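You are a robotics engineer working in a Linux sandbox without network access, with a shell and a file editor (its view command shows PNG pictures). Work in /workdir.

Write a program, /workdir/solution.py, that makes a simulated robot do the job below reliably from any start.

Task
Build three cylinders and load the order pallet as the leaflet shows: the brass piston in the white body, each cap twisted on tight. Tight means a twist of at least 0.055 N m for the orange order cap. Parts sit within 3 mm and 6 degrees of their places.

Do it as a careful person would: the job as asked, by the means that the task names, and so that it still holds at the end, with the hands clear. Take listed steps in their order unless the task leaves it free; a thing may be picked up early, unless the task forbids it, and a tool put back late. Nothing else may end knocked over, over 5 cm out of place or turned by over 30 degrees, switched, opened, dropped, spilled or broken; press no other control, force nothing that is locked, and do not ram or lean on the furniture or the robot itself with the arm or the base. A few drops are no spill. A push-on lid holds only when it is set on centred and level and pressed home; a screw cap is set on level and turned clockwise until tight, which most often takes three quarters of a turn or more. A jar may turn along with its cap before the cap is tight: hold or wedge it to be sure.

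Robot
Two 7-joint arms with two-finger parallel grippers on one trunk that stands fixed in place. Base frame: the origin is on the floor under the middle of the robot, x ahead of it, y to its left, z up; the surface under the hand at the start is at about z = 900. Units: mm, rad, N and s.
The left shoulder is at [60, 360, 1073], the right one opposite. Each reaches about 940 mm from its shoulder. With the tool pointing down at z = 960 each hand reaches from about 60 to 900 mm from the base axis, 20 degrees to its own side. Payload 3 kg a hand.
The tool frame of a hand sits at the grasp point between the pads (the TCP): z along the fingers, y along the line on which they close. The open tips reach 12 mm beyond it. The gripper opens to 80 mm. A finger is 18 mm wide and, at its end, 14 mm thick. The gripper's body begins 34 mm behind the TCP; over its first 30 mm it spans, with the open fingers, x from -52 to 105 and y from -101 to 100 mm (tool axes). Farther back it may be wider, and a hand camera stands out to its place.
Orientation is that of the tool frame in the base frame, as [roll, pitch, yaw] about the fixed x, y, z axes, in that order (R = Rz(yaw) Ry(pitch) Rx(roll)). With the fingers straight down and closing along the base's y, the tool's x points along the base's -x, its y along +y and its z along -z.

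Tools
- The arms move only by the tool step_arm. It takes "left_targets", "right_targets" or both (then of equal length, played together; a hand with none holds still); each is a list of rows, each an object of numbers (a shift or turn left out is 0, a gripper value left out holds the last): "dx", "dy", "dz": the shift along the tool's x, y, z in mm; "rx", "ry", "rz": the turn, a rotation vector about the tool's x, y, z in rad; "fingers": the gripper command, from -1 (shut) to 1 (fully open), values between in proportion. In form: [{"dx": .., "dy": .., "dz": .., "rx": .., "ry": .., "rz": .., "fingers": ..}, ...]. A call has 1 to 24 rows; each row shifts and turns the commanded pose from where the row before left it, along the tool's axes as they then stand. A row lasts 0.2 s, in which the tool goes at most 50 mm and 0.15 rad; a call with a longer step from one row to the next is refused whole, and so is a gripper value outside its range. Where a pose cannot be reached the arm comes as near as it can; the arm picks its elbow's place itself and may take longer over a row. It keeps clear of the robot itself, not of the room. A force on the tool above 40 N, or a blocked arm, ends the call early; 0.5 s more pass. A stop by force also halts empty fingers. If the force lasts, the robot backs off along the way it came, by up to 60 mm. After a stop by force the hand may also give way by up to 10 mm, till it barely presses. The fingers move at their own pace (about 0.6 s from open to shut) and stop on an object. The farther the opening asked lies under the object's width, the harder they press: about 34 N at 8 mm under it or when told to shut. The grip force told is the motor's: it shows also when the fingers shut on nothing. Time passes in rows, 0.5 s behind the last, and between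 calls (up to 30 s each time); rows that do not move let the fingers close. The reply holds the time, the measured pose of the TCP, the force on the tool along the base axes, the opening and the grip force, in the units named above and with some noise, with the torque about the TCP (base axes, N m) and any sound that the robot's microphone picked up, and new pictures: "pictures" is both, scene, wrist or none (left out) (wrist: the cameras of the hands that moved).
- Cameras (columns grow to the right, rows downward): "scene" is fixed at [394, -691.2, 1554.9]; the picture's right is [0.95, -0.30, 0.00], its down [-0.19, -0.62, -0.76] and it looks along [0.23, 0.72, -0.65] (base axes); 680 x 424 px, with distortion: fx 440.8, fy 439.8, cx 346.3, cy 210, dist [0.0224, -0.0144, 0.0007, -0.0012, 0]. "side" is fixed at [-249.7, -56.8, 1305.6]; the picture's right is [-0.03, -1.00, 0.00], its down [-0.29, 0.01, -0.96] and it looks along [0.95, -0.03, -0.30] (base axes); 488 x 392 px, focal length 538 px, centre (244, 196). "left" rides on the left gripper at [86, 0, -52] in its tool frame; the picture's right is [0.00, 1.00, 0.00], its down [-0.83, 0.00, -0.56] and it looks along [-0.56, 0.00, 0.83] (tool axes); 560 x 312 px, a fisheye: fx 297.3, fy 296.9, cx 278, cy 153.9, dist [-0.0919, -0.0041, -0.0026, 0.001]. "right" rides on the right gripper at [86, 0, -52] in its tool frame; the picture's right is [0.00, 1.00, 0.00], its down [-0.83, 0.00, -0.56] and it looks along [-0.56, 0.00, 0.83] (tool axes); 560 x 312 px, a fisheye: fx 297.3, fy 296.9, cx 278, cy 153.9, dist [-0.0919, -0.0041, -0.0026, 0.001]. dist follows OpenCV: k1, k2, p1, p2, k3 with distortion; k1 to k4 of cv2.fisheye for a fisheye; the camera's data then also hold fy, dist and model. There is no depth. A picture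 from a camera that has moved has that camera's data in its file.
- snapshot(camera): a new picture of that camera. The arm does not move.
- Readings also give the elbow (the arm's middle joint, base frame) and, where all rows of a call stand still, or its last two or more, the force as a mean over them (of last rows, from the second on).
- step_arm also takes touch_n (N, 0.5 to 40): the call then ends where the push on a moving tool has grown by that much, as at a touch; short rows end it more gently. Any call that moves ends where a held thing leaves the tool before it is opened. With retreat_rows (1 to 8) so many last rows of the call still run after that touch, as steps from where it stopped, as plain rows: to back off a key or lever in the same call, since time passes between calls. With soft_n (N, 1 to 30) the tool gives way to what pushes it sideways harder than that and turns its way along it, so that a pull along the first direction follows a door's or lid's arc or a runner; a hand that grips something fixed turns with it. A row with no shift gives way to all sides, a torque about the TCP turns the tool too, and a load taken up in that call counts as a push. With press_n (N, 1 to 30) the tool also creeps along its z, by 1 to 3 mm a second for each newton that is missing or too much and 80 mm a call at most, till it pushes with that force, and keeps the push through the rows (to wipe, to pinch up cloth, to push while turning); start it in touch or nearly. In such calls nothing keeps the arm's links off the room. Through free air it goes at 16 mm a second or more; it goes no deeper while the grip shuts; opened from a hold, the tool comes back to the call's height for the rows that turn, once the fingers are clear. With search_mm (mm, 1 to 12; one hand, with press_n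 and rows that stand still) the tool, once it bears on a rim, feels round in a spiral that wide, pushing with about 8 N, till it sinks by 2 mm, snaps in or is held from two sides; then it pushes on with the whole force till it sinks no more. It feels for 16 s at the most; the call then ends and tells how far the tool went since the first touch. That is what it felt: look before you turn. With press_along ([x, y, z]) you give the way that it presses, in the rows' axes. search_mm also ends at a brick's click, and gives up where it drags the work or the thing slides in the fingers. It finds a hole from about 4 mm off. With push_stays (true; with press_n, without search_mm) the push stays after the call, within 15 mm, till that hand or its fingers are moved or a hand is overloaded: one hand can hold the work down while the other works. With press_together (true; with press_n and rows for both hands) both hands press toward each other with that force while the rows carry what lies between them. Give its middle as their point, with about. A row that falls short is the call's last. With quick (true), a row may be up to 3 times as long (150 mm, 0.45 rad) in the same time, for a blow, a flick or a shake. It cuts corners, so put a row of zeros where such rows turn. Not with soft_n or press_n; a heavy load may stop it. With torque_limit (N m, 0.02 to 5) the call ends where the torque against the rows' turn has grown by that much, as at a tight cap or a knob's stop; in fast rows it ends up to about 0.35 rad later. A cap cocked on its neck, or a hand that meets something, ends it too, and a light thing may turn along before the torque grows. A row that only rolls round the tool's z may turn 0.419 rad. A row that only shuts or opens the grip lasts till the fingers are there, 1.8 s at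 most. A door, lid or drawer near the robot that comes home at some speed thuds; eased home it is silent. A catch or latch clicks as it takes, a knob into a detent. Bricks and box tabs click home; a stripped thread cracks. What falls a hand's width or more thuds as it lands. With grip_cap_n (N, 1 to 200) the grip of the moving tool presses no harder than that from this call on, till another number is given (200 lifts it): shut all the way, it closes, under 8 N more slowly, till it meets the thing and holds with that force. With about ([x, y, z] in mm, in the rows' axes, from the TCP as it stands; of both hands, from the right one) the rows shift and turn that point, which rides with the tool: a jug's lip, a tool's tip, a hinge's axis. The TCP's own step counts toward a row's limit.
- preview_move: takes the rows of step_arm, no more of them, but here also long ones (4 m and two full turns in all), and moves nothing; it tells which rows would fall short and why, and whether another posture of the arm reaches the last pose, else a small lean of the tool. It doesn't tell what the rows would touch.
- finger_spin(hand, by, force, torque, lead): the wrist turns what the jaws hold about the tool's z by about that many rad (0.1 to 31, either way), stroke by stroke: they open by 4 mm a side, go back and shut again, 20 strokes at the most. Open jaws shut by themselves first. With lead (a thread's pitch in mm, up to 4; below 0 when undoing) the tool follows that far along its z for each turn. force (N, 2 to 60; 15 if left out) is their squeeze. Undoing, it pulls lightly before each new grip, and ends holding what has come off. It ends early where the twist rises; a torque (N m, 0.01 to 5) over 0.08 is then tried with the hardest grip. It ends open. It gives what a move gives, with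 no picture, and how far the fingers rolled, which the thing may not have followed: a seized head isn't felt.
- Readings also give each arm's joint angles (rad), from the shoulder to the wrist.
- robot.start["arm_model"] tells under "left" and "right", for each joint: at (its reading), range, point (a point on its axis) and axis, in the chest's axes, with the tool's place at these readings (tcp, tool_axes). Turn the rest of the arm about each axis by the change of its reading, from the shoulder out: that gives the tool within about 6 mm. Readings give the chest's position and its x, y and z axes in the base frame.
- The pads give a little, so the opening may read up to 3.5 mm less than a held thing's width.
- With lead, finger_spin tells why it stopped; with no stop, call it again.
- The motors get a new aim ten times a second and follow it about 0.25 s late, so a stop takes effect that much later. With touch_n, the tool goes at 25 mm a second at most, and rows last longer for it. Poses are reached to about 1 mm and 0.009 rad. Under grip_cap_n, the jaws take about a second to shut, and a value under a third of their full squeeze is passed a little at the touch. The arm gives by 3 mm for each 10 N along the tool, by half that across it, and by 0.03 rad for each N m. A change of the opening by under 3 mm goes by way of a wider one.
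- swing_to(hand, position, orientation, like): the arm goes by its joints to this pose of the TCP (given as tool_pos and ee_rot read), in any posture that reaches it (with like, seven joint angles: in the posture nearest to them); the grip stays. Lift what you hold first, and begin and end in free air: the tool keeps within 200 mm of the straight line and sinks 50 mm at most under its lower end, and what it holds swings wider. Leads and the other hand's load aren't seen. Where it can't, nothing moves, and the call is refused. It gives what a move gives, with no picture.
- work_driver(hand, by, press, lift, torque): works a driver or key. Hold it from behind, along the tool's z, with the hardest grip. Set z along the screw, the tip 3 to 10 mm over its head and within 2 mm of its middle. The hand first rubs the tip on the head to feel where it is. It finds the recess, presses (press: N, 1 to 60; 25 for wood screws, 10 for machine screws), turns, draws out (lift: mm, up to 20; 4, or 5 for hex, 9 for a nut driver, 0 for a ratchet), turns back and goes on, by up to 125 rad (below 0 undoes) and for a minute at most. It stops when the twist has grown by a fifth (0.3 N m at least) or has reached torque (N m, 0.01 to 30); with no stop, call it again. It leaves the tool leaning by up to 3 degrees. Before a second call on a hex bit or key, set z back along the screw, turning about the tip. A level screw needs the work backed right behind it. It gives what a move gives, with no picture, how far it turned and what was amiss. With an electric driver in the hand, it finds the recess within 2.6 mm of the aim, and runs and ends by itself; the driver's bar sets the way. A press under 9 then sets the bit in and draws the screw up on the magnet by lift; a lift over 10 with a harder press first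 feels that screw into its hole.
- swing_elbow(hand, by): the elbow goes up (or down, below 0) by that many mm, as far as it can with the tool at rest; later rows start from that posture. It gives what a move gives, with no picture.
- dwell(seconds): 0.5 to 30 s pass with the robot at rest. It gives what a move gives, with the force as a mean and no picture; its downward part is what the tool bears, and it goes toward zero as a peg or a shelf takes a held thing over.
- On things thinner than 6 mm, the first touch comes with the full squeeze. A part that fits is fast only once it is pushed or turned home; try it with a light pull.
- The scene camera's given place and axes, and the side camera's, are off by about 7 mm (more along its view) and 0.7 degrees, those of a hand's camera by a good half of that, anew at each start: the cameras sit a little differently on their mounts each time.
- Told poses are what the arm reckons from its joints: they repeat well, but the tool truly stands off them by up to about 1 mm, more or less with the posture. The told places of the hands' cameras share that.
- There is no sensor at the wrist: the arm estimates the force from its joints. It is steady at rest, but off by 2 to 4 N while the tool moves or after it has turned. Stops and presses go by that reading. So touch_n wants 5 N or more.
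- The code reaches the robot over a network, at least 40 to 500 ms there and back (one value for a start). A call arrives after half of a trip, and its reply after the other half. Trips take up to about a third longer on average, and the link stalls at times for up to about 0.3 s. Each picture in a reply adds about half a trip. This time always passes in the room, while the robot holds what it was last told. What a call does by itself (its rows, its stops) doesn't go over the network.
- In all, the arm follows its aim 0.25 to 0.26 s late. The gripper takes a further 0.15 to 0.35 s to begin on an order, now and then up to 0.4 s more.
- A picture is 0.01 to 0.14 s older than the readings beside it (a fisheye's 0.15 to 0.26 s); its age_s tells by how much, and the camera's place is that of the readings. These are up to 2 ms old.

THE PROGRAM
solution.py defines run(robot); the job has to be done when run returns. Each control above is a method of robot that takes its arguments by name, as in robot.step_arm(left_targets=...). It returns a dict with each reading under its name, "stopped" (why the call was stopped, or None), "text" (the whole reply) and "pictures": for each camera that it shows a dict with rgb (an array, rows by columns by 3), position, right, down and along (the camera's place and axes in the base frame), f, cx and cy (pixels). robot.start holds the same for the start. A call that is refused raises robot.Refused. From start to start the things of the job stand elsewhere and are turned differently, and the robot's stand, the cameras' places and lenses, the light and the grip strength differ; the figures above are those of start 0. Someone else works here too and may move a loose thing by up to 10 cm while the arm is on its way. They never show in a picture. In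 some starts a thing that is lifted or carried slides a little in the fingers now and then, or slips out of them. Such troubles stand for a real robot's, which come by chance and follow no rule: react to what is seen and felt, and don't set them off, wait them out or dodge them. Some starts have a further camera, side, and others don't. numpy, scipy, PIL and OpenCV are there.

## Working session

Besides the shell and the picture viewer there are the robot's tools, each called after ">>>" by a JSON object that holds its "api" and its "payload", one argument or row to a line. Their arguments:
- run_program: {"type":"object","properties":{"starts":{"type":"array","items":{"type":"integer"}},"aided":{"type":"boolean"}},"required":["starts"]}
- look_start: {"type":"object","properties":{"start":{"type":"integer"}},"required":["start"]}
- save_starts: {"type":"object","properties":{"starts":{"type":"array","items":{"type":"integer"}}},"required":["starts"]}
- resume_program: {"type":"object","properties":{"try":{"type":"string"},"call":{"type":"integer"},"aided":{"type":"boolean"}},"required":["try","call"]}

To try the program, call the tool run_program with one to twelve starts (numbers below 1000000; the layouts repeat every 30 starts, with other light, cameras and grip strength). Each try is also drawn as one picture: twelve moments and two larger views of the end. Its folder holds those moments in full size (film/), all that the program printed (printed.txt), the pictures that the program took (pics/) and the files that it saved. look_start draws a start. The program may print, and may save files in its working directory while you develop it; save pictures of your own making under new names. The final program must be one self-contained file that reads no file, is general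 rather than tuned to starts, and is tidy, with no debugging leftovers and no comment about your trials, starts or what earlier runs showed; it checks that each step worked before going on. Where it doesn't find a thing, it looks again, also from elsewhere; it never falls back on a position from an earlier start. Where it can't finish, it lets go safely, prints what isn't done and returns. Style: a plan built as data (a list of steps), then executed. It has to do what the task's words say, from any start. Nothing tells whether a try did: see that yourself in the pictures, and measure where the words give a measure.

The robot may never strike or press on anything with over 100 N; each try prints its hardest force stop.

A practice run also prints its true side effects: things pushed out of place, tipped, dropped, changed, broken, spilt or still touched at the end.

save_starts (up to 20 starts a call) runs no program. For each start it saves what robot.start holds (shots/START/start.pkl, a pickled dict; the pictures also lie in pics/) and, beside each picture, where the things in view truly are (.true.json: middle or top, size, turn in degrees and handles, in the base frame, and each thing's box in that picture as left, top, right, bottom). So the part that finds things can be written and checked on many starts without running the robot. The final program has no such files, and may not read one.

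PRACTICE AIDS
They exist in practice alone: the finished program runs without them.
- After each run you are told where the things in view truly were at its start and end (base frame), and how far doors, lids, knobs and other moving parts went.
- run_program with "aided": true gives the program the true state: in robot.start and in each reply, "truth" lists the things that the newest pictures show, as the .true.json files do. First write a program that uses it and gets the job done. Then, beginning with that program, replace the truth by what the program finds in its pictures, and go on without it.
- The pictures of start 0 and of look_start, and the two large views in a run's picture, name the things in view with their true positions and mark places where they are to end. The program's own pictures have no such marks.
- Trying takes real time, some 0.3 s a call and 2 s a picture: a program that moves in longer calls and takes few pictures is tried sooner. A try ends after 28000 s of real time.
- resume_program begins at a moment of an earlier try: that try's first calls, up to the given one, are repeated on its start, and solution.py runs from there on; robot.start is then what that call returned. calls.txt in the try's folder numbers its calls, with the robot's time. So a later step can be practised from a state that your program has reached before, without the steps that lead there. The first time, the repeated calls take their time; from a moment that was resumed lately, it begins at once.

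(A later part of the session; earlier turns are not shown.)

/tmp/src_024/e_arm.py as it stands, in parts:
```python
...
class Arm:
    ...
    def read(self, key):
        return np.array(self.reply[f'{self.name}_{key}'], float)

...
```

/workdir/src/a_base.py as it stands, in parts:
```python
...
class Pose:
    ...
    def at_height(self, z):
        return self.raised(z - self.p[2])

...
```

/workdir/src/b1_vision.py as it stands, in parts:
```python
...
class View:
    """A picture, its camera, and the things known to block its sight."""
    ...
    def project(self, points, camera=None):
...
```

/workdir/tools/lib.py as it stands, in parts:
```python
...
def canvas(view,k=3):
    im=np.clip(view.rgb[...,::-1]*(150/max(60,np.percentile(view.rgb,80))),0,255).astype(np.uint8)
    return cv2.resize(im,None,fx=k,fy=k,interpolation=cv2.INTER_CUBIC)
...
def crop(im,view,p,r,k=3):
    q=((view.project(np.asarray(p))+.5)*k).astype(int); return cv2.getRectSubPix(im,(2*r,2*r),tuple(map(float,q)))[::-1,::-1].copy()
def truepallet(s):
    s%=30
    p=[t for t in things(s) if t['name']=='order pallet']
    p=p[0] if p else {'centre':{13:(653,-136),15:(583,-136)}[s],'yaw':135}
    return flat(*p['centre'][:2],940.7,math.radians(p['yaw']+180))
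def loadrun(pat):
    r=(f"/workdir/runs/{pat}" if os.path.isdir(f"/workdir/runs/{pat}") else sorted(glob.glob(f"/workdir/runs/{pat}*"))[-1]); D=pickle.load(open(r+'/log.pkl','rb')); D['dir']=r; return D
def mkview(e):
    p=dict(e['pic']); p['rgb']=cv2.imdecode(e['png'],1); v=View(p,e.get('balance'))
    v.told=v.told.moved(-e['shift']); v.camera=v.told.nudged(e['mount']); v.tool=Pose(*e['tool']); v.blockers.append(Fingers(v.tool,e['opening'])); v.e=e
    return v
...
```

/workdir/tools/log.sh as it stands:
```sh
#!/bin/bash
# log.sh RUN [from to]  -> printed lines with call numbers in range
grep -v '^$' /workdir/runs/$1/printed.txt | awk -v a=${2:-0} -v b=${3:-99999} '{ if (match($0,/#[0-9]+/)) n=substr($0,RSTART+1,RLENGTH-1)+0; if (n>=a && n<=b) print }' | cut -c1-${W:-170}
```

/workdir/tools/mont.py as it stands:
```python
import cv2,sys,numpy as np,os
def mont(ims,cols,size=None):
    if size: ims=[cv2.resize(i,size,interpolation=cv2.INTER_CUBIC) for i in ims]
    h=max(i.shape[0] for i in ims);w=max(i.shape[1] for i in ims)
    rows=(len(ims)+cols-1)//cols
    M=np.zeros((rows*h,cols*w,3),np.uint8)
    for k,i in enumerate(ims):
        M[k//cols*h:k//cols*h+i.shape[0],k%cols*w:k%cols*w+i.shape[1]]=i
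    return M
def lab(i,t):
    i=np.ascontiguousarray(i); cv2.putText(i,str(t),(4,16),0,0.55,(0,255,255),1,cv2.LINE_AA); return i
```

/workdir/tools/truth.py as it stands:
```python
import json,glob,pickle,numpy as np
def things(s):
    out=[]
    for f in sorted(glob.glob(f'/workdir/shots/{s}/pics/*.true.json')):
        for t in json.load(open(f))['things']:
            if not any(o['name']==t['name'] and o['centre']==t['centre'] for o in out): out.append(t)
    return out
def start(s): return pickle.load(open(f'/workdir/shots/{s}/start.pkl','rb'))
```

View /tmp/a.png

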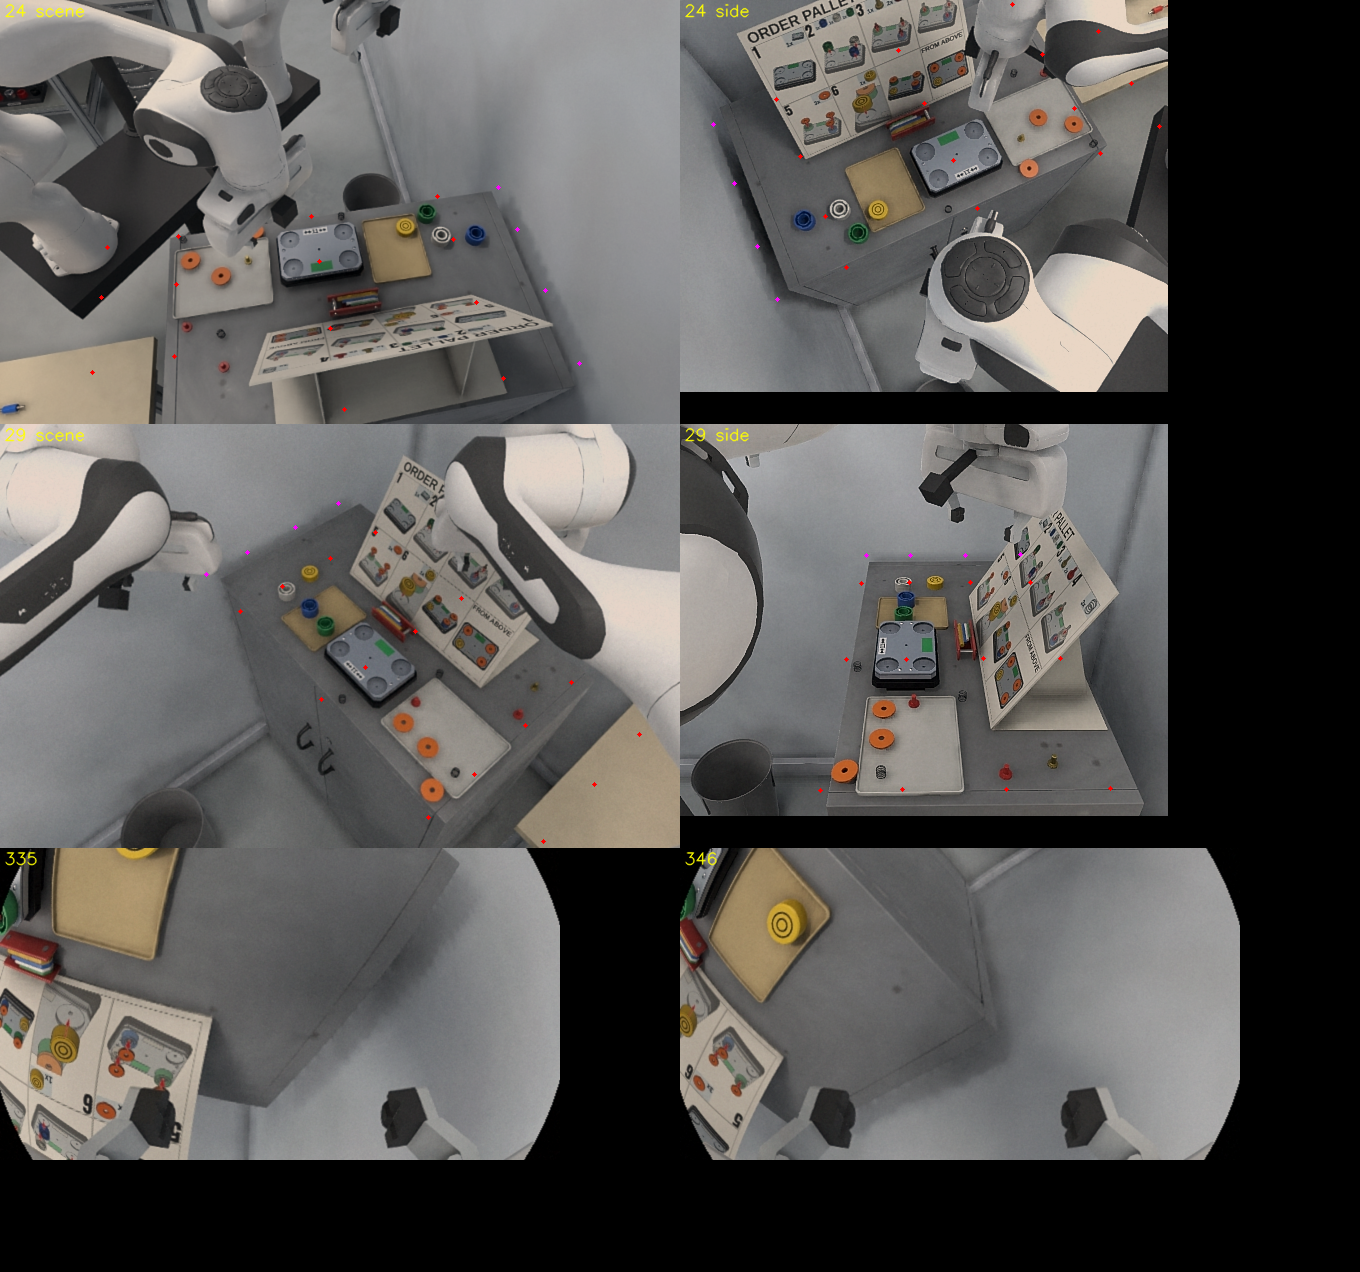

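```bash
cd /workdir; cat > /tmp/t.py <<'E'
exec(open('/workdir/tools/lib.py').read())
ims=[]
for s in (2,20,9,15):
    S=start(s); P=truepallet(s).at_height(900)
    V=View(S['pictures']['scene']); im=canvas(V,1)
    for a,b,col in (((-118,-330,0),(-118,430,0),(0,0,255)),((-118,430,0),(330,430,0),(0,0,255)),((-118,-330,0),(330,-330,0),(0,0,255)),((-700,478,-820),(330,478,-820),(255,0,255))):
        for p in np.linspace(a,b,25):
            q=V.project(P(p)); cv2.circle(im,tuple(map(int,q)),1,col,-1)
    ims.append(lab(im,'%d'%s))
cv2.imwrite('/tmp/a.png',mont(ims,2))
E
python3 /tmp/t.py;  W=230 tools/log.sh 026_start25 1644 1700 | grep -v -E "measure_mouth|evidence|feel_down|raised|stopped:"
```

```text
setback, tighten the cap (green pocket): there is no cap on the body
#1647 t4849 pick> left data carrier at [ 33.74 342.45   0.  ] cost 2.1 h-125 p-0.64 open 54
#1649   measure: v1154 0.96 [954.45 188.99 900.5 ] lean 0  T data [955, 189] y116 t0 z[900, 918]
#1650   measure: v1155 0.48 [954.48 189.   900.5 ] lean 0  T 
setback, load the data carrier (carrier pocket): the data carrier is not where it was seen
#1655   verify: False [('data carrier', 0.93, 124, 316)]
#1677   survey: [('cap', 0.96, -30, -282), ('red piston', 0.89, 92, -35), ('spring', 0.89, 185, -228), ('data carrier', 0.92, 123, 316)] missing {'blue body': 1, 'cap': 1}
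#1677   seek: [('data carrier', 0.92, 123, 316)]
#1697   survey: [('cap', 0.96, -29, -283), ('red piston', 0.9, 92, -34), ('spring', 0.89, 185, -228), ('data carrier', 0.92, 123, 316)] missing {'blue body': 1, 'cap': 1}
setback, load the data carrier (carrier pocket): no data carrier is in sight and in reach
```

View /tmp/a.png

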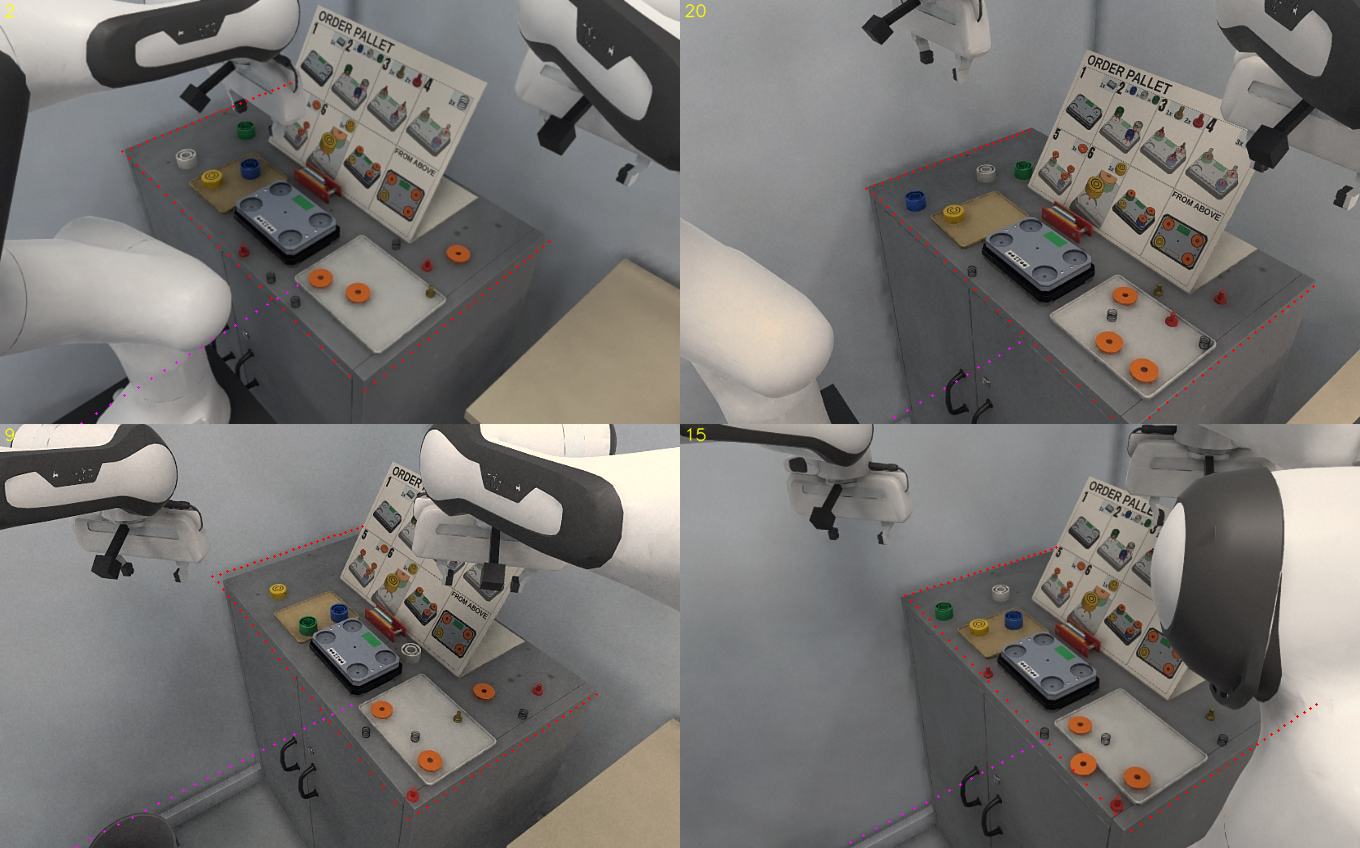

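```bash
cd /workdir && for a in "026_start2 118 200" "026_start28 114 150" "026_start29 146 200" "026_start29 268 335" "026_start25 1099 1185"; do echo "== $a"; W=200 tools/log.sh $a | grep -v -E "measure_mouth|feel_down|raised|stopped:|evidence.* 0\.[0-2]|evidence.*-0" | sed -E "s/survey: .*(\([^()]*\)\] missing.*)/survey: ..\1/" | head -34; done
```

```text
== 026_start2 118 200
#118 DROP red piston at [  69.25 -133.81  105.3 ]
setback, load the red piston (blue pocket): dropped on purpose
#126   measure: v58 0.57 [407.62 347.72 915.18] lean 110  T red [408, 357] y172 t96 z[902, 924]
#126   verify: False [('red piston', 0.57, 51, -107, 'L109')]
#135   measure: v67 0.57 [398.29 279.58 904.6 ] lean 0  T orange [396, 281] y127 t18 z[900, 925]
#135   verify: False [('cap', 0.57, 40, -185)]
#149   survey: [('spring', 0.98, -95, -151), ('cap', 0.96, 179, -252), ('cap', 0.96, -10, -204), ('red piston', 0.96, -92, -2), ('brass piston', 0.96, 77, -280), ('spring', 0.96, 115, -166), ('data ca
#149   seek: [('red piston', 0.82, 50, -109, 'L109')]
#149 t358 pick> left red piston at [-92.88  -2.3    0.  ] cost 1.8 h0 p-0.20 open 21
#150   measure: v82 0.96 [265.62 465.05 900.7 ] lean 0  T red [265, 466] y158 t0 z[900, 921]
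#151   measure: v83 0.96 [265.58 465.32 900.7 ] lean 0  T red [265, 466] y158 t0 z[900, 921]
#154   pick: w6.6 held [-2.37  0.   25.75] ax [11.44 -0.03] sh0.00
#159   gauge: v84 aside 0.3 held [-2.57  0.25 25.6 ] ax [11.44 -0.03] sh0.92 w6.6
#164   place: v86 T blue [325, 409] y163 t0 z[934, 959] | red [325, 410] y156 t0 z[937, 958]
#164   evidence: v86 red piston blue 1.00
#164 t388 pick> left brass piston at [  77.62 -280.79    3.9 ] cost 0.0 h0 p-0.00 open 21
#165   measure: v87 0.96 [435.02 186.48 904.6 ] lean 0  T brass [435, 187] y-102 t0 z[904, 925]
#166   measure: v88 0.95 [434.75 186.8  904.6 ] lean 0  T brass [435, 187] y-102 t0 z[904, 925]
#169   pick: w6.6 held [ 0.05  0.   25.7 ] ax [ 0.   -0.09] sh0.00
#174   gauge: v89 aside 0.3 held [-0.05  0.31 25.8 ] ax [ 0.   -0.09] sh1.00 w6.6
#179   place: v91 T white [391, 409] y-103 t0 z[934, 957] | brass [391, 409] y-103 t0 z[937, 958]
#179   evidence: v91 brass piston white 1.00
#185   survey: [('spring', 0.99, -95, -151), ('cap', 0.96, 180, -252), ('cap', 0.96, -10, -204), ('spring', 0.95, 115, -166), ('data carrier', 0.93, -30, 197), ('spring', 0.92, 40, -160), ('red piston
setback, load the red piston (green pocket): no red piston is in sight and in reach
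#194   survey: [('spring', 0.98, -95, -151), ('cap', 0.96, -10, -204), ('cap', 0.96, 179, -252), ('spring', 0.96, 115, -166), ('data carrier', 0.94, -30, 197), ('spring', 0.91, 40, -161), ('red piston
setback, load the red piston (green pocket): no red piston is in sight and in reach
== 026_start28 114 150
#114 DROP brass piston at [-93.13 -63.75 104.7 ]
setback, load the brass piston (white pocket): dropped on purpose
#129   survey: [('cap', 0.96, 208, -280), ('red piston', 0.96, 55, -223), ('cap', 0.96, -36, -205), ('cap', 0.96, -36, -139), ('spring', 0.95, -81, -256), ('data carrier', 0.94, 40, 189), ('spring', 0
#129   seek: [('brass piston', 0.83, -70, -14, 'L103')]
#135   survey: [('cap', 0.96, 208, -280), ('red piston', 0.96, 55, -223), ('cap', 0.96, -36, -139), ('cap', 0.96, -36, -205), ('spring', 0.95, -81, -256), ('data carrier', 0.93, 40, 189), ('spring', 0
setback, load the brass piston (white pocket): no brass piston is in sight and in reach
#144   survey: [('cap', 0.96, -36, -139), ('cap', 0.96, 208, -280), ('cap', 0.96, -36, -204), ('red piston', 0.96, 56, -223), ('spring', 0.95, -81, -256), ('data carrier', 0.94, 40, 189), ('spring', 0
setback, load the brass piston (white pocket): no brass piston is in sight and in reach
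== 026_start29 146 200
#146 DROP brass piston at [  45.94 -256.47  179.7 ]
setback, load the brass piston (white pocket): dropped on purpose
#155   measure: v69 0.96 [ 403.5  -235.56  904.6 ] lean 0  T brass [405, -233] y88 t0 z[904, 925]
#155   verify: True [('brass piston', 0.96, -6, -246)]
#155   seek: [('brass piston', 0.96, -6, -246)]
#155 t406 pick> left brass piston at [  -6.44 -246.26    3.9 ] cost 0.0 h-4 p-0.00 open 21
#156   measure: v70 0.96 [ 403.59 -235.54  904.6 ] lean 0  T brass [405, -233] y88 t0 z[904, 925]
#157   measure: v71 0.88 [ 403.44 -235.7   904.6 ] lean 0  T brass [405, -233] y88 t0 z[904, 925]
#160   pick: w6.9 held [ 0.15  0.   25.2 ] ax [-0.23 -0.21] sh0.00
setback, load the brass piston (white pocket): stopped in row 7 (left hand): the held thing left the tool; the commanded pose is now the measured one
#169   seek: [('brass piston', 0.88, -21, -263)]
#169 t440 pick> left brass piston at [ -21.13 -263.39    3.9 ] cost 3.4 h35 p-0.20 open 21
#170   measure: v78 0.24 [ 380.91 -237.14  904.6 ] lean 0  T brass [381, -240] y176 t103 z[899, 922] | black [364, -232] y-94 t0 z[904, 918]
setback, load the brass piston (white pocket): the brass piston is not where it was seen
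#175   measure: v81 0.78 [ 380.5  -232.11  913.23] lean 104  T brass [381, -240] y176 t103 z[899, 922] | black [364, -232] y-94 t0 z[904, 918]
#175   verify: True [('brass piston', 0.78, -18, -267, 'L103')]
#175   seek: [('brass piston', 0.78, -18, -267, 'L103')]
#175 t458 pick> right brass piston at [ -24.   -259.57   12.53] cost 14.3 h-54 p-0.75 open 21
#177   measure: v82 0.78 [ 381.61 -231.31  913.23] lean 104  T brass [381, -240] y176 t103 z[899, 922] | black [364, -232] y-94 t0 z[904, 918]
#177   pick: w40.9 gave up
#177 t470 pick> right brass piston at [ -24.76 -258.78   12.53] cost 14.0 h-49 p-0.75 open 21
#178   measure: v83 0.70 [ 381.49 -231.32  913.23] lean 104  T brass [381, -240] y176 t103 z[899, 922] | black [364, -232] y-94 t0 z[904, 918]
#179   measure: v84 0.71 [ 381.6  -231.83  913.23] lean 104  T brass [381, -240] y176 t103 z[899, 922] | black [364, -232] y-94 t0 z[904, 918]
setback, load the brass piston (white pocket): the brass piston is not where it was seen
#186   measure: v87 0.82 [ 383.59 -231.17  913.23] lean 104  T brass [384, -241] y176 t103 z[899, 922] | black [366, -232] y-94 t0 z[904, 918]
#186   verify: True [('brass piston', 0.82, -16, -264, 'L103')]
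#186   seek: [('brass piston', 0.82, -16, -264, 'L103')]
#186 t492 pick> right brass piston at [ -23.32 -257.27   12.53] cost 11.8 h-44 p-0.75 open 21
#187   measure: v88 0.71 [ 384.19 -232.12  913.23] lean 104  T brass [384, -241] y176 t103 z[899, 922] | black [366, -232] y-94 t0 z[904, 918]
#188   measure: v89 0.68 [ 383.85 -231.97  913.23] lean 104  T brass [384, -241] y176 t103 z[899, 922] | black [366, -232] y-94 t0 z[904, 918]
#191   pick: w6.2 held [10.63  0.   21.61] ax [-47.03  -0.01] sh0.00
setback, load the brass piston (white pocket): stopped in row 4 (right hand): the held thing left the tool; the commanded pose is now the measured one
== 026_start29 268 335
#268 DROP spring at [ -14.32 -111.76  105.9 ]
setback, load the spring (white pocket): dropped on purpose
#278   measure: v120 0.54 [ 439.92 -322.48  904.6 ] lean 0  T black [441, -320] y57 t90 z[901, 922]
#278   verify: False [('spring', 0.54, 81, -281)]
#279   measure: v121 0.33 [517.34  53.75 900.7 ] lean 0  T 
#279   verify: False [('spring', 0.33, -125, 40)]
#280   measure: v122 0.43 [644.1  -9.4 900.7] lean 0  T 
#280   verify: False [('spring', 0.43, 4, 83)]
#281   measure: v123 0.40 [657.92 -23.08 900.7 ] lean 0  T 
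#281   verify: False [('spring', 0.4, 28, 85)]
#283   measure: v125 0.45 [646.71  -8.77 900.7 ] lean 0  T 
#283   verify: False [('spring', 0.45, 4, 85)]
#284   measure: v126 0.42 [660.51 -23.48 900.7 ] lean 0  T 
#284   verify: False [('spring', 0.42, 26, 84)]
#285   measure: v127 0.27 [ 298.24 -271.19  900.7 ] lean 0  T 
#285   verify: False [('spring', 0.27, -55, -345)]
#286   measure: v128 0.14 [ 357.85 -201.44  907.95] lean 90  T 
#286   verify: False [('spring', 0.14, -67, -249, 'L89')]
#288   measure: v130 0.24 [ 376.11 -298.91  904.6 ] lean 0  T 
#288   verify: False [('spring', 0.24, 19, -310)]
#289   measure: v131 0.24 [ 357.7  -279.99  904.6 ] lean 0  T 
#289   verify: False [('spring', 0.24, -7, -310)]
#290   measure: v132 0.54 [ 543.62 -174.19  907.95] lean 90  T 
#290   verify: False [('spring', 0.54, 50, -96, 'L89')]
#291   measure: v133 0.40 [641.27  -4.27 900.7 ] lean 0  T 
#291   verify: False [('spring', 0.4, 0, 84)]
#297   survey: ..('spring', 0.77, 101, -106)] missing {
#297   seek: [('spring', 0.77, 101, -106)]
#297 t777 pick> right spring at [ 101.75 -106.96    0.  ] cost 3.8 h5 p-0.00 open 28
#299   measure: v140 0.86 [ 578.95 -212.87  900.7 ] lean 0  T black [579, -212] y-45 t0 z[900, 914]
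#299   pick: w48.8 gave up
#299 t801 pick> right spring at [ 101.66 -106.12    0.  ] cost 2.5 h15 p-0.00 open 28
#300   measure: v141 0.84 [ 579.1  -212.35  900.7 ] lean 0  T black [579, -212] y-45 t0 z[900, 914]
#301   measure: v142 0.81 [ 579.13 -212.22  900.7 ] lean 0  T black [579, -212] y-45 t0 z[900, 914]
== 026_start25 1099 1185
#1099 DROP cap at [  48.11 -102.84  105.5 ]
setback, load the cap (green pocket): dropped on purpose
#1103   evidence: v761 cap green 0.34
#1132   survey: ..('spring', 0.88, 185, -228)] missing {'blue body': 1, 'cap': 1}
#1132   seek: [('spring', 0.88, 185, -228)]
#1133   evidence: v784 cap green 0.33
setback, tighten the cap (green pocket): the arm did not get there
setback, tighten the cap (green pocket): there is no cap on the body
#1153   evidence: v790 cap green 0.33
#1177   survey: ..('spring', 0.87, 186, -228)] missing {'blue body': 1, 'cap': 1}
#1177   seek: [('spring', 0.87, 186, -228)]
#1178   evidence: v811 cap green 0.31
setback, tighten the cap (green pocket): there is no cap on the body
```

```bash
cd /workdir && cat > /tmp/t.py <<'E'
exec(open('/workdir/tools/lib.py').read())
ims=[]
def add(run,v,p,t=''):
    D=loadrun(run); V=mkview(D['views'][v]); ims.append(lab(crop(canvas(V),V,np.array(p,float),160),'%s v%d %s'%(run[4:],v,t)))
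add('026_start2',58,[408,357,913]); add('026_start2',67,[396,281,913])
D=loadrun('026_start28'); 
v=[i for i,e in enumerate(D['views']) if 118<e['call']<130]
best=min(v,key=lambda i:np.linalg.norm(mkview(D['views'][i]).camera.p-[557,-61,906])); add('026_start28',best,[557,-61,906])
add('026_start29',81,[381,-240,910]); add('026_start29',120,[441,-320,912]); add('026_start25',761,[677,-67,957])
D=loadrun('026_start29'); v=[i for i,e in enumerate(D['views']) if 468<e['call']<476][1]; add('026_start29',v,[531,-100,958])
for run in ('026_start2','026_start16','026_start24','026_start25','026_start28','026_start29'):
    pass
add('026_start29',84,[381,-240,910])
cv2.imwrite('/tmp/a.png',mont(ims,4))
E
python3 /tmp/t.py; for r in 2 16 24 25 28 29; do echo == $r; grep -A14 DROP runs/026_start$r/printed.txt | grep -E "DROP|seek:|evidence.* (0\.[6-9]|1\.0)" | cut -c1-90; done
```

```text
== 2
#28 DROP spring at [  42.85 -158.41   77.1 ]
#39 DROP cap at [  40.93 -178.12   44.3 ]
#50 DROP blue body at [  9.29  34.26 104.4 ]
#58   seek: [('blue body', 0.92, 2, 5)]
#118 DROP red piston at [  69.25 -133.81  105.3 ]
#376 DROP spring at [ 27.99 -42.07 104.4 ]
#385   seek: [('spring', 0.89, 17, -21, 'L89')]
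#418 DROP spring at [-33.34 -60.31 105.  ]
#426   seek: [('spring', 1.0, -12, -26)]
#449 DROP cap at [ -1.71 -42.09 105.  ]
#457   seek: [('cap', 0.96, 1, 2)]
#503 DROP cap at [   7.8  -171.75  166.2 ]
#511   seek: [('cap', 0.96, 9, -148)]
#589 DROP data carrier at [-11.69  79.97 105.2 ]
#597   seek: [('data carrier', 0.92, -5, 49)]
== 16
#28 DROP spring at [  96.1  -141.04  104.8 ]
#39 DROP blue body at [-33.96 153.12 104.6 ]
#47   seek: [('blue body', 0.64, -24, 128)]
#135 DROP green body at [ 48.   267.28 104.6 ]
#143   seek: [('green body', 0.96, 40, 140, 'L89')]
#176 DROP red piston at [  27.71 -117.51  105.1 ]
#184   seek: [('red piston', 0.96, 23, -196)]
#252 DROP spring at [ 91.33 -62.84  76.6 ]
#333 DROP cap at [   7.88 -179.9   104.9 ]
#341   seek: [('cap', 0.96, 7, -160)]
#387 DROP cap at [ -20.31 -156.48  105.2 ]
#395   seek: [('cap', 0.79, -4, -152, 'L180')]
#454 DROP cap at [   1.88 -164.69  153.1 ]
== 24
#90 DROP red piston at [ 106.46 -279.22  105.  ]
#99   seek: [('red piston', 0.76, 99, -257)]
#155 DROP spring at [-31.98  20.56 105.2 ]
#165   seek: [('spring', 1.0, -8, 12)]
#189 DROP spring at [  0.52   0.46 104.9 ]
#197   seek: [('spring', 1.0, 0, 0)]
#221 DROP spring at [ 0.12  0.57 93.4 ]
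#229   seek: [('spring', 1.0, 0, 0)]
#252 DROP cap at [  3.07 -41.73 105.7 ]
#261   seek: [('cap', 0.96, 0, 8)]
#307 DROP cap at [ -70.1  -104.13  105.8 ]
#639 DROP data carrier at [-13.11  79.92 104.4 ]
#647   seek: [('data carrier', 0.93, -7, 48)]
== 25
#44 DROP blue body at [-116.04   90.95  104.3 ]
#73   seek: [('white body', 0.82, 3, 129)]
#831 DROP white body at [  3.06 118.96 105.2 ]
#839   seek: [('white body', 0.79, 5, 168)]
#864 DROP green body at [-71.76 108.86 104.8 ]
#894   seek: [('green body', 0.76, -101, 58, 'L89')]
#1008 DROP spring at [ -1.48  -1.31 105.5 ]
#1018   seek: [('spring', 0.99, 0, 0)]
#1041 DROP cap at [  77.66 -169.41  105.3 ]
#1049   seek: [('cap', 0.96, 65, -136)]
#1099 DROP cap at [  48.11 -102.84  105.5 ]
#1132   seek: [('spring', 0.88, 185, -228)]
== 28
#114 DROP brass piston at [-93.13 -63.75 104.7 ]
#129   seek: [('brass piston', 0.83, -70, -14, 'L103')]
#295 DROP spring at [  74.65 -177.88  105.3 ]
#305   seek: [('spring', 0.97, 67, -157)]
#329 DROP spring at [-1.    1.42 92.3 ]
#452 DROP data carrier at [ 22.71 105.4  104.3 ]
#461   seek: [('data carrier', 0.96, 22, 138)]
== 29
#53 DROP blue body at [ -1.53  40.76 104.9 ]
#61   seek: [('blue body', 0.92, -1, -6)]
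#114 DROP red piston at [  0.19  -0.54 104.5 ]
#122   seek: [('red piston', 0.96, 2, 0)]
#146 DROP brass piston at [  45.94 -256.47  179.7 ]
#155   seek: [('brass piston', 0.96, -6, -246)]
#268 DROP spring at [ -14.32 -111.76  105.9 ]
#468 DROP cap at [ -37.43 -116.6   105.  ]
```

View /tmp/a.png

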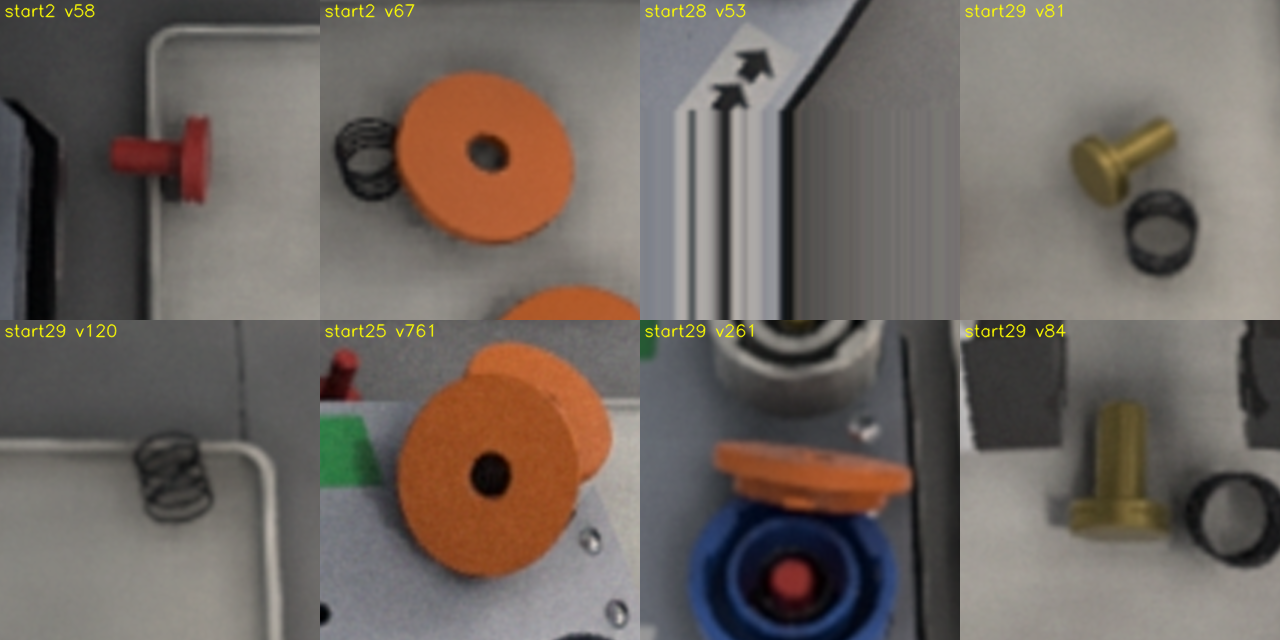

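```bash
cd /workdir; wc -l src/*.py; cat tools/build.sh; cat src/a_base.py src/c_reach.py
```

```text
  150 src/a_base.py
  329 src/b1_vision.py
   89 src/b2_things.py
  100 src/c_reach.py
   87 src/d_find.py
  149 src/e_arm.py
  264 src/f1_cell.py
  184 src/f2_scout.py
  237 src/g1_plan.py
  285 src/g2_hands.py
  166 src/h_job.py
   33 src/z_dev.py
 2073 total
#!/bin/bash
# build.sh [experiments..]  -> solution.py
cd /workdir; if [ -z "$1" ]; then cat src/[a-y]*.py > solution.py; else cat src/[a-z]*.py > solution.py; for e in "$@"; do cat exp/$e.py >> solution.py; done; fi; python3 -c "import solution" && wc -l solution.py
"""Builds three cylinders on the order pallet and loads the data carrier, as the leaflet shows.

Everything is found with the hand cameras, which are first calibrated on the pallet.  Lengths are in
mm.  The pallet's frame has its origin in the middle of the top plate, x toward the leaflet, y to the
left; a part's frame has its origin in the middle of its foot and z along its axis.
"""
import math
from collections import Counter
from copy import copy
from dataclasses import dataclass, field, replace
from itertools import product

import cv2
import numpy as np
from scipy.ndimage import gaussian_filter1d
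from scipy.optimize import least_squares
from scipy.spatial.transform import Rotation

# ---------------------------------------------------------------- geometry

UP = np.array([0.0, 0.0, 1.0])


def unit(v):
    return v / (np.linalg.norm(v, axis=-1, keepdims=True) + 1e-12)


def wrap(angle):
    return (angle + math.pi) % (2 * math.pi) - math.pi


def turn(vector):
    return cv2.Rodrigues(np.asarray(vector, float))[0]


def turn_vector(matrix):
    return Rotation.from_matrix(matrix).as_rotvec()


def swing(a, b):
    """The shortest turn that takes direction a to direction b."""
    axis = np.cross(a, b)
    if np.linalg.norm(axis) < 1e-6:
        axis = np.cross(a, [0.6, 0.8, 0.0])
    return turn(unit(axis) * math.acos(np.clip(a @ b, -1, 1)))


def fingers_down(heading, pitch=0.0):
    """Tool axes with the camera facing along heading and the fingers swung forward by pitch."""
    return turn(UP * heading) @ turn([0, -pitch, 0]) @ np.diag([-1.0, 1.0, -1.0])


@dataclass(frozen=True, eq=False)
class Pose:
    p: np.ndarray
    R: np.ndarray = field(default_factory=lambda: np.eye(3))

    def __call__(self, points):
        return np.asarray(points, float) @ self.R.T + self.p

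    def __matmul__(self, other):
        return Pose(self(other.p), self.R @ other.R)

    def local(self, points):
        return (np.asarray(points, float) - self.p) @ self.R

    def inverse(self):
        return Pose(-self.p @ self.R, self.R.T)

    def moved(self, shift):
        return Pose(self.p + shift, self.R)

    def raised(self, height):
        return self.moved(UP * height)

    def backed(self, distance):
        return self.moved(-distance * self.axis)

    def at_height(self, z):
        return self.raised(z - self.p[2])

    def turned(self, angle, about=None):
        """Turned round the vertical through a point."""
        about, R = self.p if about is None else about, turn(UP * angle)
        return Pose(about + R @ (self.p - about), R @ self.R)

    def nudged(self, step):
        """Shifted by step[:3] and turned by step[3:], both along its own axes."""
        return self @ Pose(np.asarray(step[:3], float), turn(step[3:6]))

    def near(self, other, distance, angle):
        """Whether two poses differ by less than this, seen from above."""
        return gap(self.p, other.p) < distance and abs(wrap(self.heading - other.heading)) < angle

    @property
    def axis(self):
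        return self.R[:, 2]

    @property
    def lean(self):
        return math.acos(np.clip(self.R[2, 2], -1, 1))

    @property
    def heading(self):
        return math.atan2(-self.R[0, 1], self.R[1, 1])


def flat(x, y, z, heading=0.0):
    return Pose(np.array([x, y, z], float), turn(UP * heading))


def gap(a, b):
    """Distance between two points, seen from above."""
    return math.hypot(a[0] - b[0], a[1] - b[1])


def grid(*ranges):
    return np.stack(np.meshgrid(*ranges, indexing='ij'), -1).reshape(-1, len(ranges)).astype(float)


def span(low, high, step):
    return np.linspace(low, high, max(2, math.ceil(abs(high - low) / step) + 1))


def spokes(count):
    angles = np.arange(count) * 2 * math.pi / count
    return np.stack([np.cos(angles), np.sin(angles), 0 * angles], 1)


def box_distance(points, low, high):
    """Signed distance from points to an axis-aligned box."""
    out = np.maximum(low - points, points - high)
    return np.linalg.norm(np.maximum(out, 0), axis=-1) + np.minimum(out.max(-1), 0)


def box_hides(eye, points, low, high):
    """Which lines of sight from eye to points pass through an axis-aligned box."""
    way = points - eye + 1e-9
    a, b = (low - eye) / way, (high - eye) / way
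    enter, leave = np.minimum(a, b).max(-1), np.maximum(a, b).min(-1)
    return (enter < leave) & (enter < 1) & (leave > 0)


def cylinder_hides(eye, points, radius, bottom, top):
    """Which lines of sight from eye to points pass through a cylinder round the z axis."""
    way = points - eye + 1e-9
    a, b = (bottom - eye[2]) / way[:, 2], (top - eye[2]) / way[:, 2]
    enter, leave = np.maximum(np.minimum(a, b), 0), np.minimum(np.maximum(a, b), 1)
    nearest = np.clip(-(way[:, :2] @ eye[:2]) / (way[:, :2] ** 2).sum(1), enter, leave)
    return (enter < leave) & (np.linalg.norm(eye[:2] + nearest[:, None] * way[:, :2], axis=1) < radius)

# ---------------------------------------------------------------- what an arm can reach, and what it would hit

FINGER_TIP, FINGER_HALF = 11.9, 9.0
CAMERA_PLACE, CAMERA_AXIS = np.array([86.0, 0.0, -52.0]), unit(np.array([-0.56, 0.0, 0.83]))
UPPER_ARM, FOREARM, WRIST_OFFSET, WRIST_BEHIND = 326.6, 392.8, 88.0, 207.0
FOREARM_BEND, ARM_RADIUS = 0.212, 62.0
SHORTEST_REACH, LONGEST_REACH = 190.0, 714.0
WRIST_ROOM, CAMERA_ROOM = 250.0, 195.0  # from the other shoulder
ROLL_RANGE, LEAST_BEND = (-3.42, 1.85), 0.3
HAND_BOXES = np.array([
    [[-22, -104, -150], [22, 104, -34]],
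    [[-54, -19, -86], [-22, 19, -46]],
    [[72, -14, -85], [107, 14, -46]],
    [[22, -9, -105], [80, 9, -68]],
    [[-90, -70, -170], [60, 70, -112]],
], float)


def finger_boxes(opening, sweep=0.0):
    """Both fingers as boxes in the tool frame, the tips first, with the way that each sweeps as it shuts."""
    half, boxes = opening / 2, []
    for width, thick, top, bottom in ((FINGER_HALF, 15, -8, FINGER_TIP), (10, 22, -16, -8), (11, 28, -34, -16)):
        boxes.append([[-width, half - sweep, top], [width, half + thick, bottom]])
        boxes.append([[-width, -half - thick, top], [width, sweep - half, bottom]])
    return np.array(boxes, float)


class Reach:
    """An arm with its elbow up, in the plane through shoulder and wrist."""

    def __init__(self, shoulder):
        self.shoulder = np.asarray(shoulder, float)
        self.side = math.copysign(1, self.shoulder[1])
        self.snags = []  # poses that have led to trouble

    def posture(self, tool):
        """Elbow, wrist, the point behind the hand, the wrist's bend and the hand's roll."""
        behind = tool.p - WRIST_BEHIND * tool.axis
        forearm = unit(behind - self.shoulder)
        for _ in range(3):
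            ahead = unit(forearm - tool.axis * (forearm @ tool.axis))
            wrist = behind - WRIST_OFFSET * ahead
            length = np.linalg.norm(wrist - self.shoulder)
            along = (wrist - self.shoulder) / length
            above = unit(UP - along * along[2])
            foot = min(UPPER_ARM, (UPPER_ARM ** 2 - FOREARM ** 2 + length ** 2) / (2 * length))
            rise = math.sqrt(max(0, UPPER_ARM ** 2 - foot ** 2))
            dip = math.atan2(rise, length - foot) + FOREARM_BEND
            forearm = along * math.cos(dip) - above * math.sin(dip)
        roll = self.side * math.atan2(-ahead @ tool.R[:, 1], -ahead @ tool.R[:, 0])
        middle = sum(ROLL_RANGE) / 2
        bend = math.copysign(math.acos(np.clip(forearm @ tool.axis, -1, 1)), ahead @ along)
        return self.shoulder + along * foot + above * rise, wrist, behind, bend, middle + wrap(roll - middle)

    def strain(self, tool):
        """0 for an easy pose, about 1 near the arm's limits, more where it has had trouble, inf beyond its limits."""
        _, wrist, behind, bend, roll = self.posture(tool)
        length, other = math.dist(wrist, self.shoulder), self.shoulder * [1, -1, 1]
        spare = min(roll - ROLL_RANGE[0], ROLL_RANGE[1] - roll, bend - LEAST_BEND)
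        slack = min(length - SHORTEST_REACH, LONGEST_REACH - length, math.dist(wrist, other) - WRIST_ROOM,
                    math.dist(behind, other) - WRIST_ROOM, math.dist(tool(CAMERA_PLACE), other) - CAMERA_ROOM)
        if slack < 0 or spare < 0:
            return math.inf
        snags = sum(gap(snag.p, tool.p) < 20 and np.linalg.norm(snag.R - tool.R) < 0.5 for snag in self.snags)
        return max(0, 1 - slack / 24) + max(0, 1 - spare / 0.35) + 3 * snags

    def bones(self, tool):
        """Points along the middle of wrist and forearm."""
        elbow, wrist, behind, _, _ = self.posture(tool)
        return np.vstack([np.linspace(behind, wrist, 3), np.linspace(wrist, elbow, 9)[1:]])

    def heading(self, tool):
        """The tool's heading, counted the way round that the wrist can roll."""
        out = tool.p - self.shoulder
        guess = math.atan2(out[1], out[0]) + self.side * self.posture(tool)[4]
        return guess + wrap(tool.heading - guess)

    def between(self, a, b, step=42.0, angle=0.14):
        """Poses from a (left out) to b, no farther apart than step and angle."""
        first, last = self.heading(a), self.heading(b)
        start, end = turn(-UP * first) @ a.R, turn(-UP * last) @ b.R
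        tilt = turn_vector(start.T @ end)
        count = math.ceil(max(np.linalg.norm(b.p - a.p) / step,
                              (abs(last - first) + np.linalg.norm(tilt)) / angle, 1e-6))
        return [Pose(a.p + t * (b.p - a.p), turn(UP * (first + t * (last - first))) @ start @ turn(t * tilt))
                for t in np.arange(1, count + 1) / count]

    def clearance(self, tool, opening, cloud, table, sweep=0.0):
        """The least distance from fingers, hand and forearm to a cloud of points and to the table."""
        local = tool.local(cloud[np.linalg.norm(cloud - tool.p, axis=1) < 230])
        boxes = np.vstack([finger_boxes(opening, sweep), HAND_BOXES])
        lowest = tool.p[2] + (boxes * tool.R[2]).min(1).sum(1)
        least = min(lowest[2:].min() - table, 8 * (lowest[:2].min() - table), 40)
        if len(local):
            least = min(least, box_distance(local[:, None], boxes[:, 0], boxes[:, 1]).min())
        tall = cloud[cloud[:, 2] > table + 90]
        if len(tall):
            least = min(least, np.linalg.norm(tall[:, None] - self.bones(tool), axis=2).min() - ARM_RADIUS)
        return least
```

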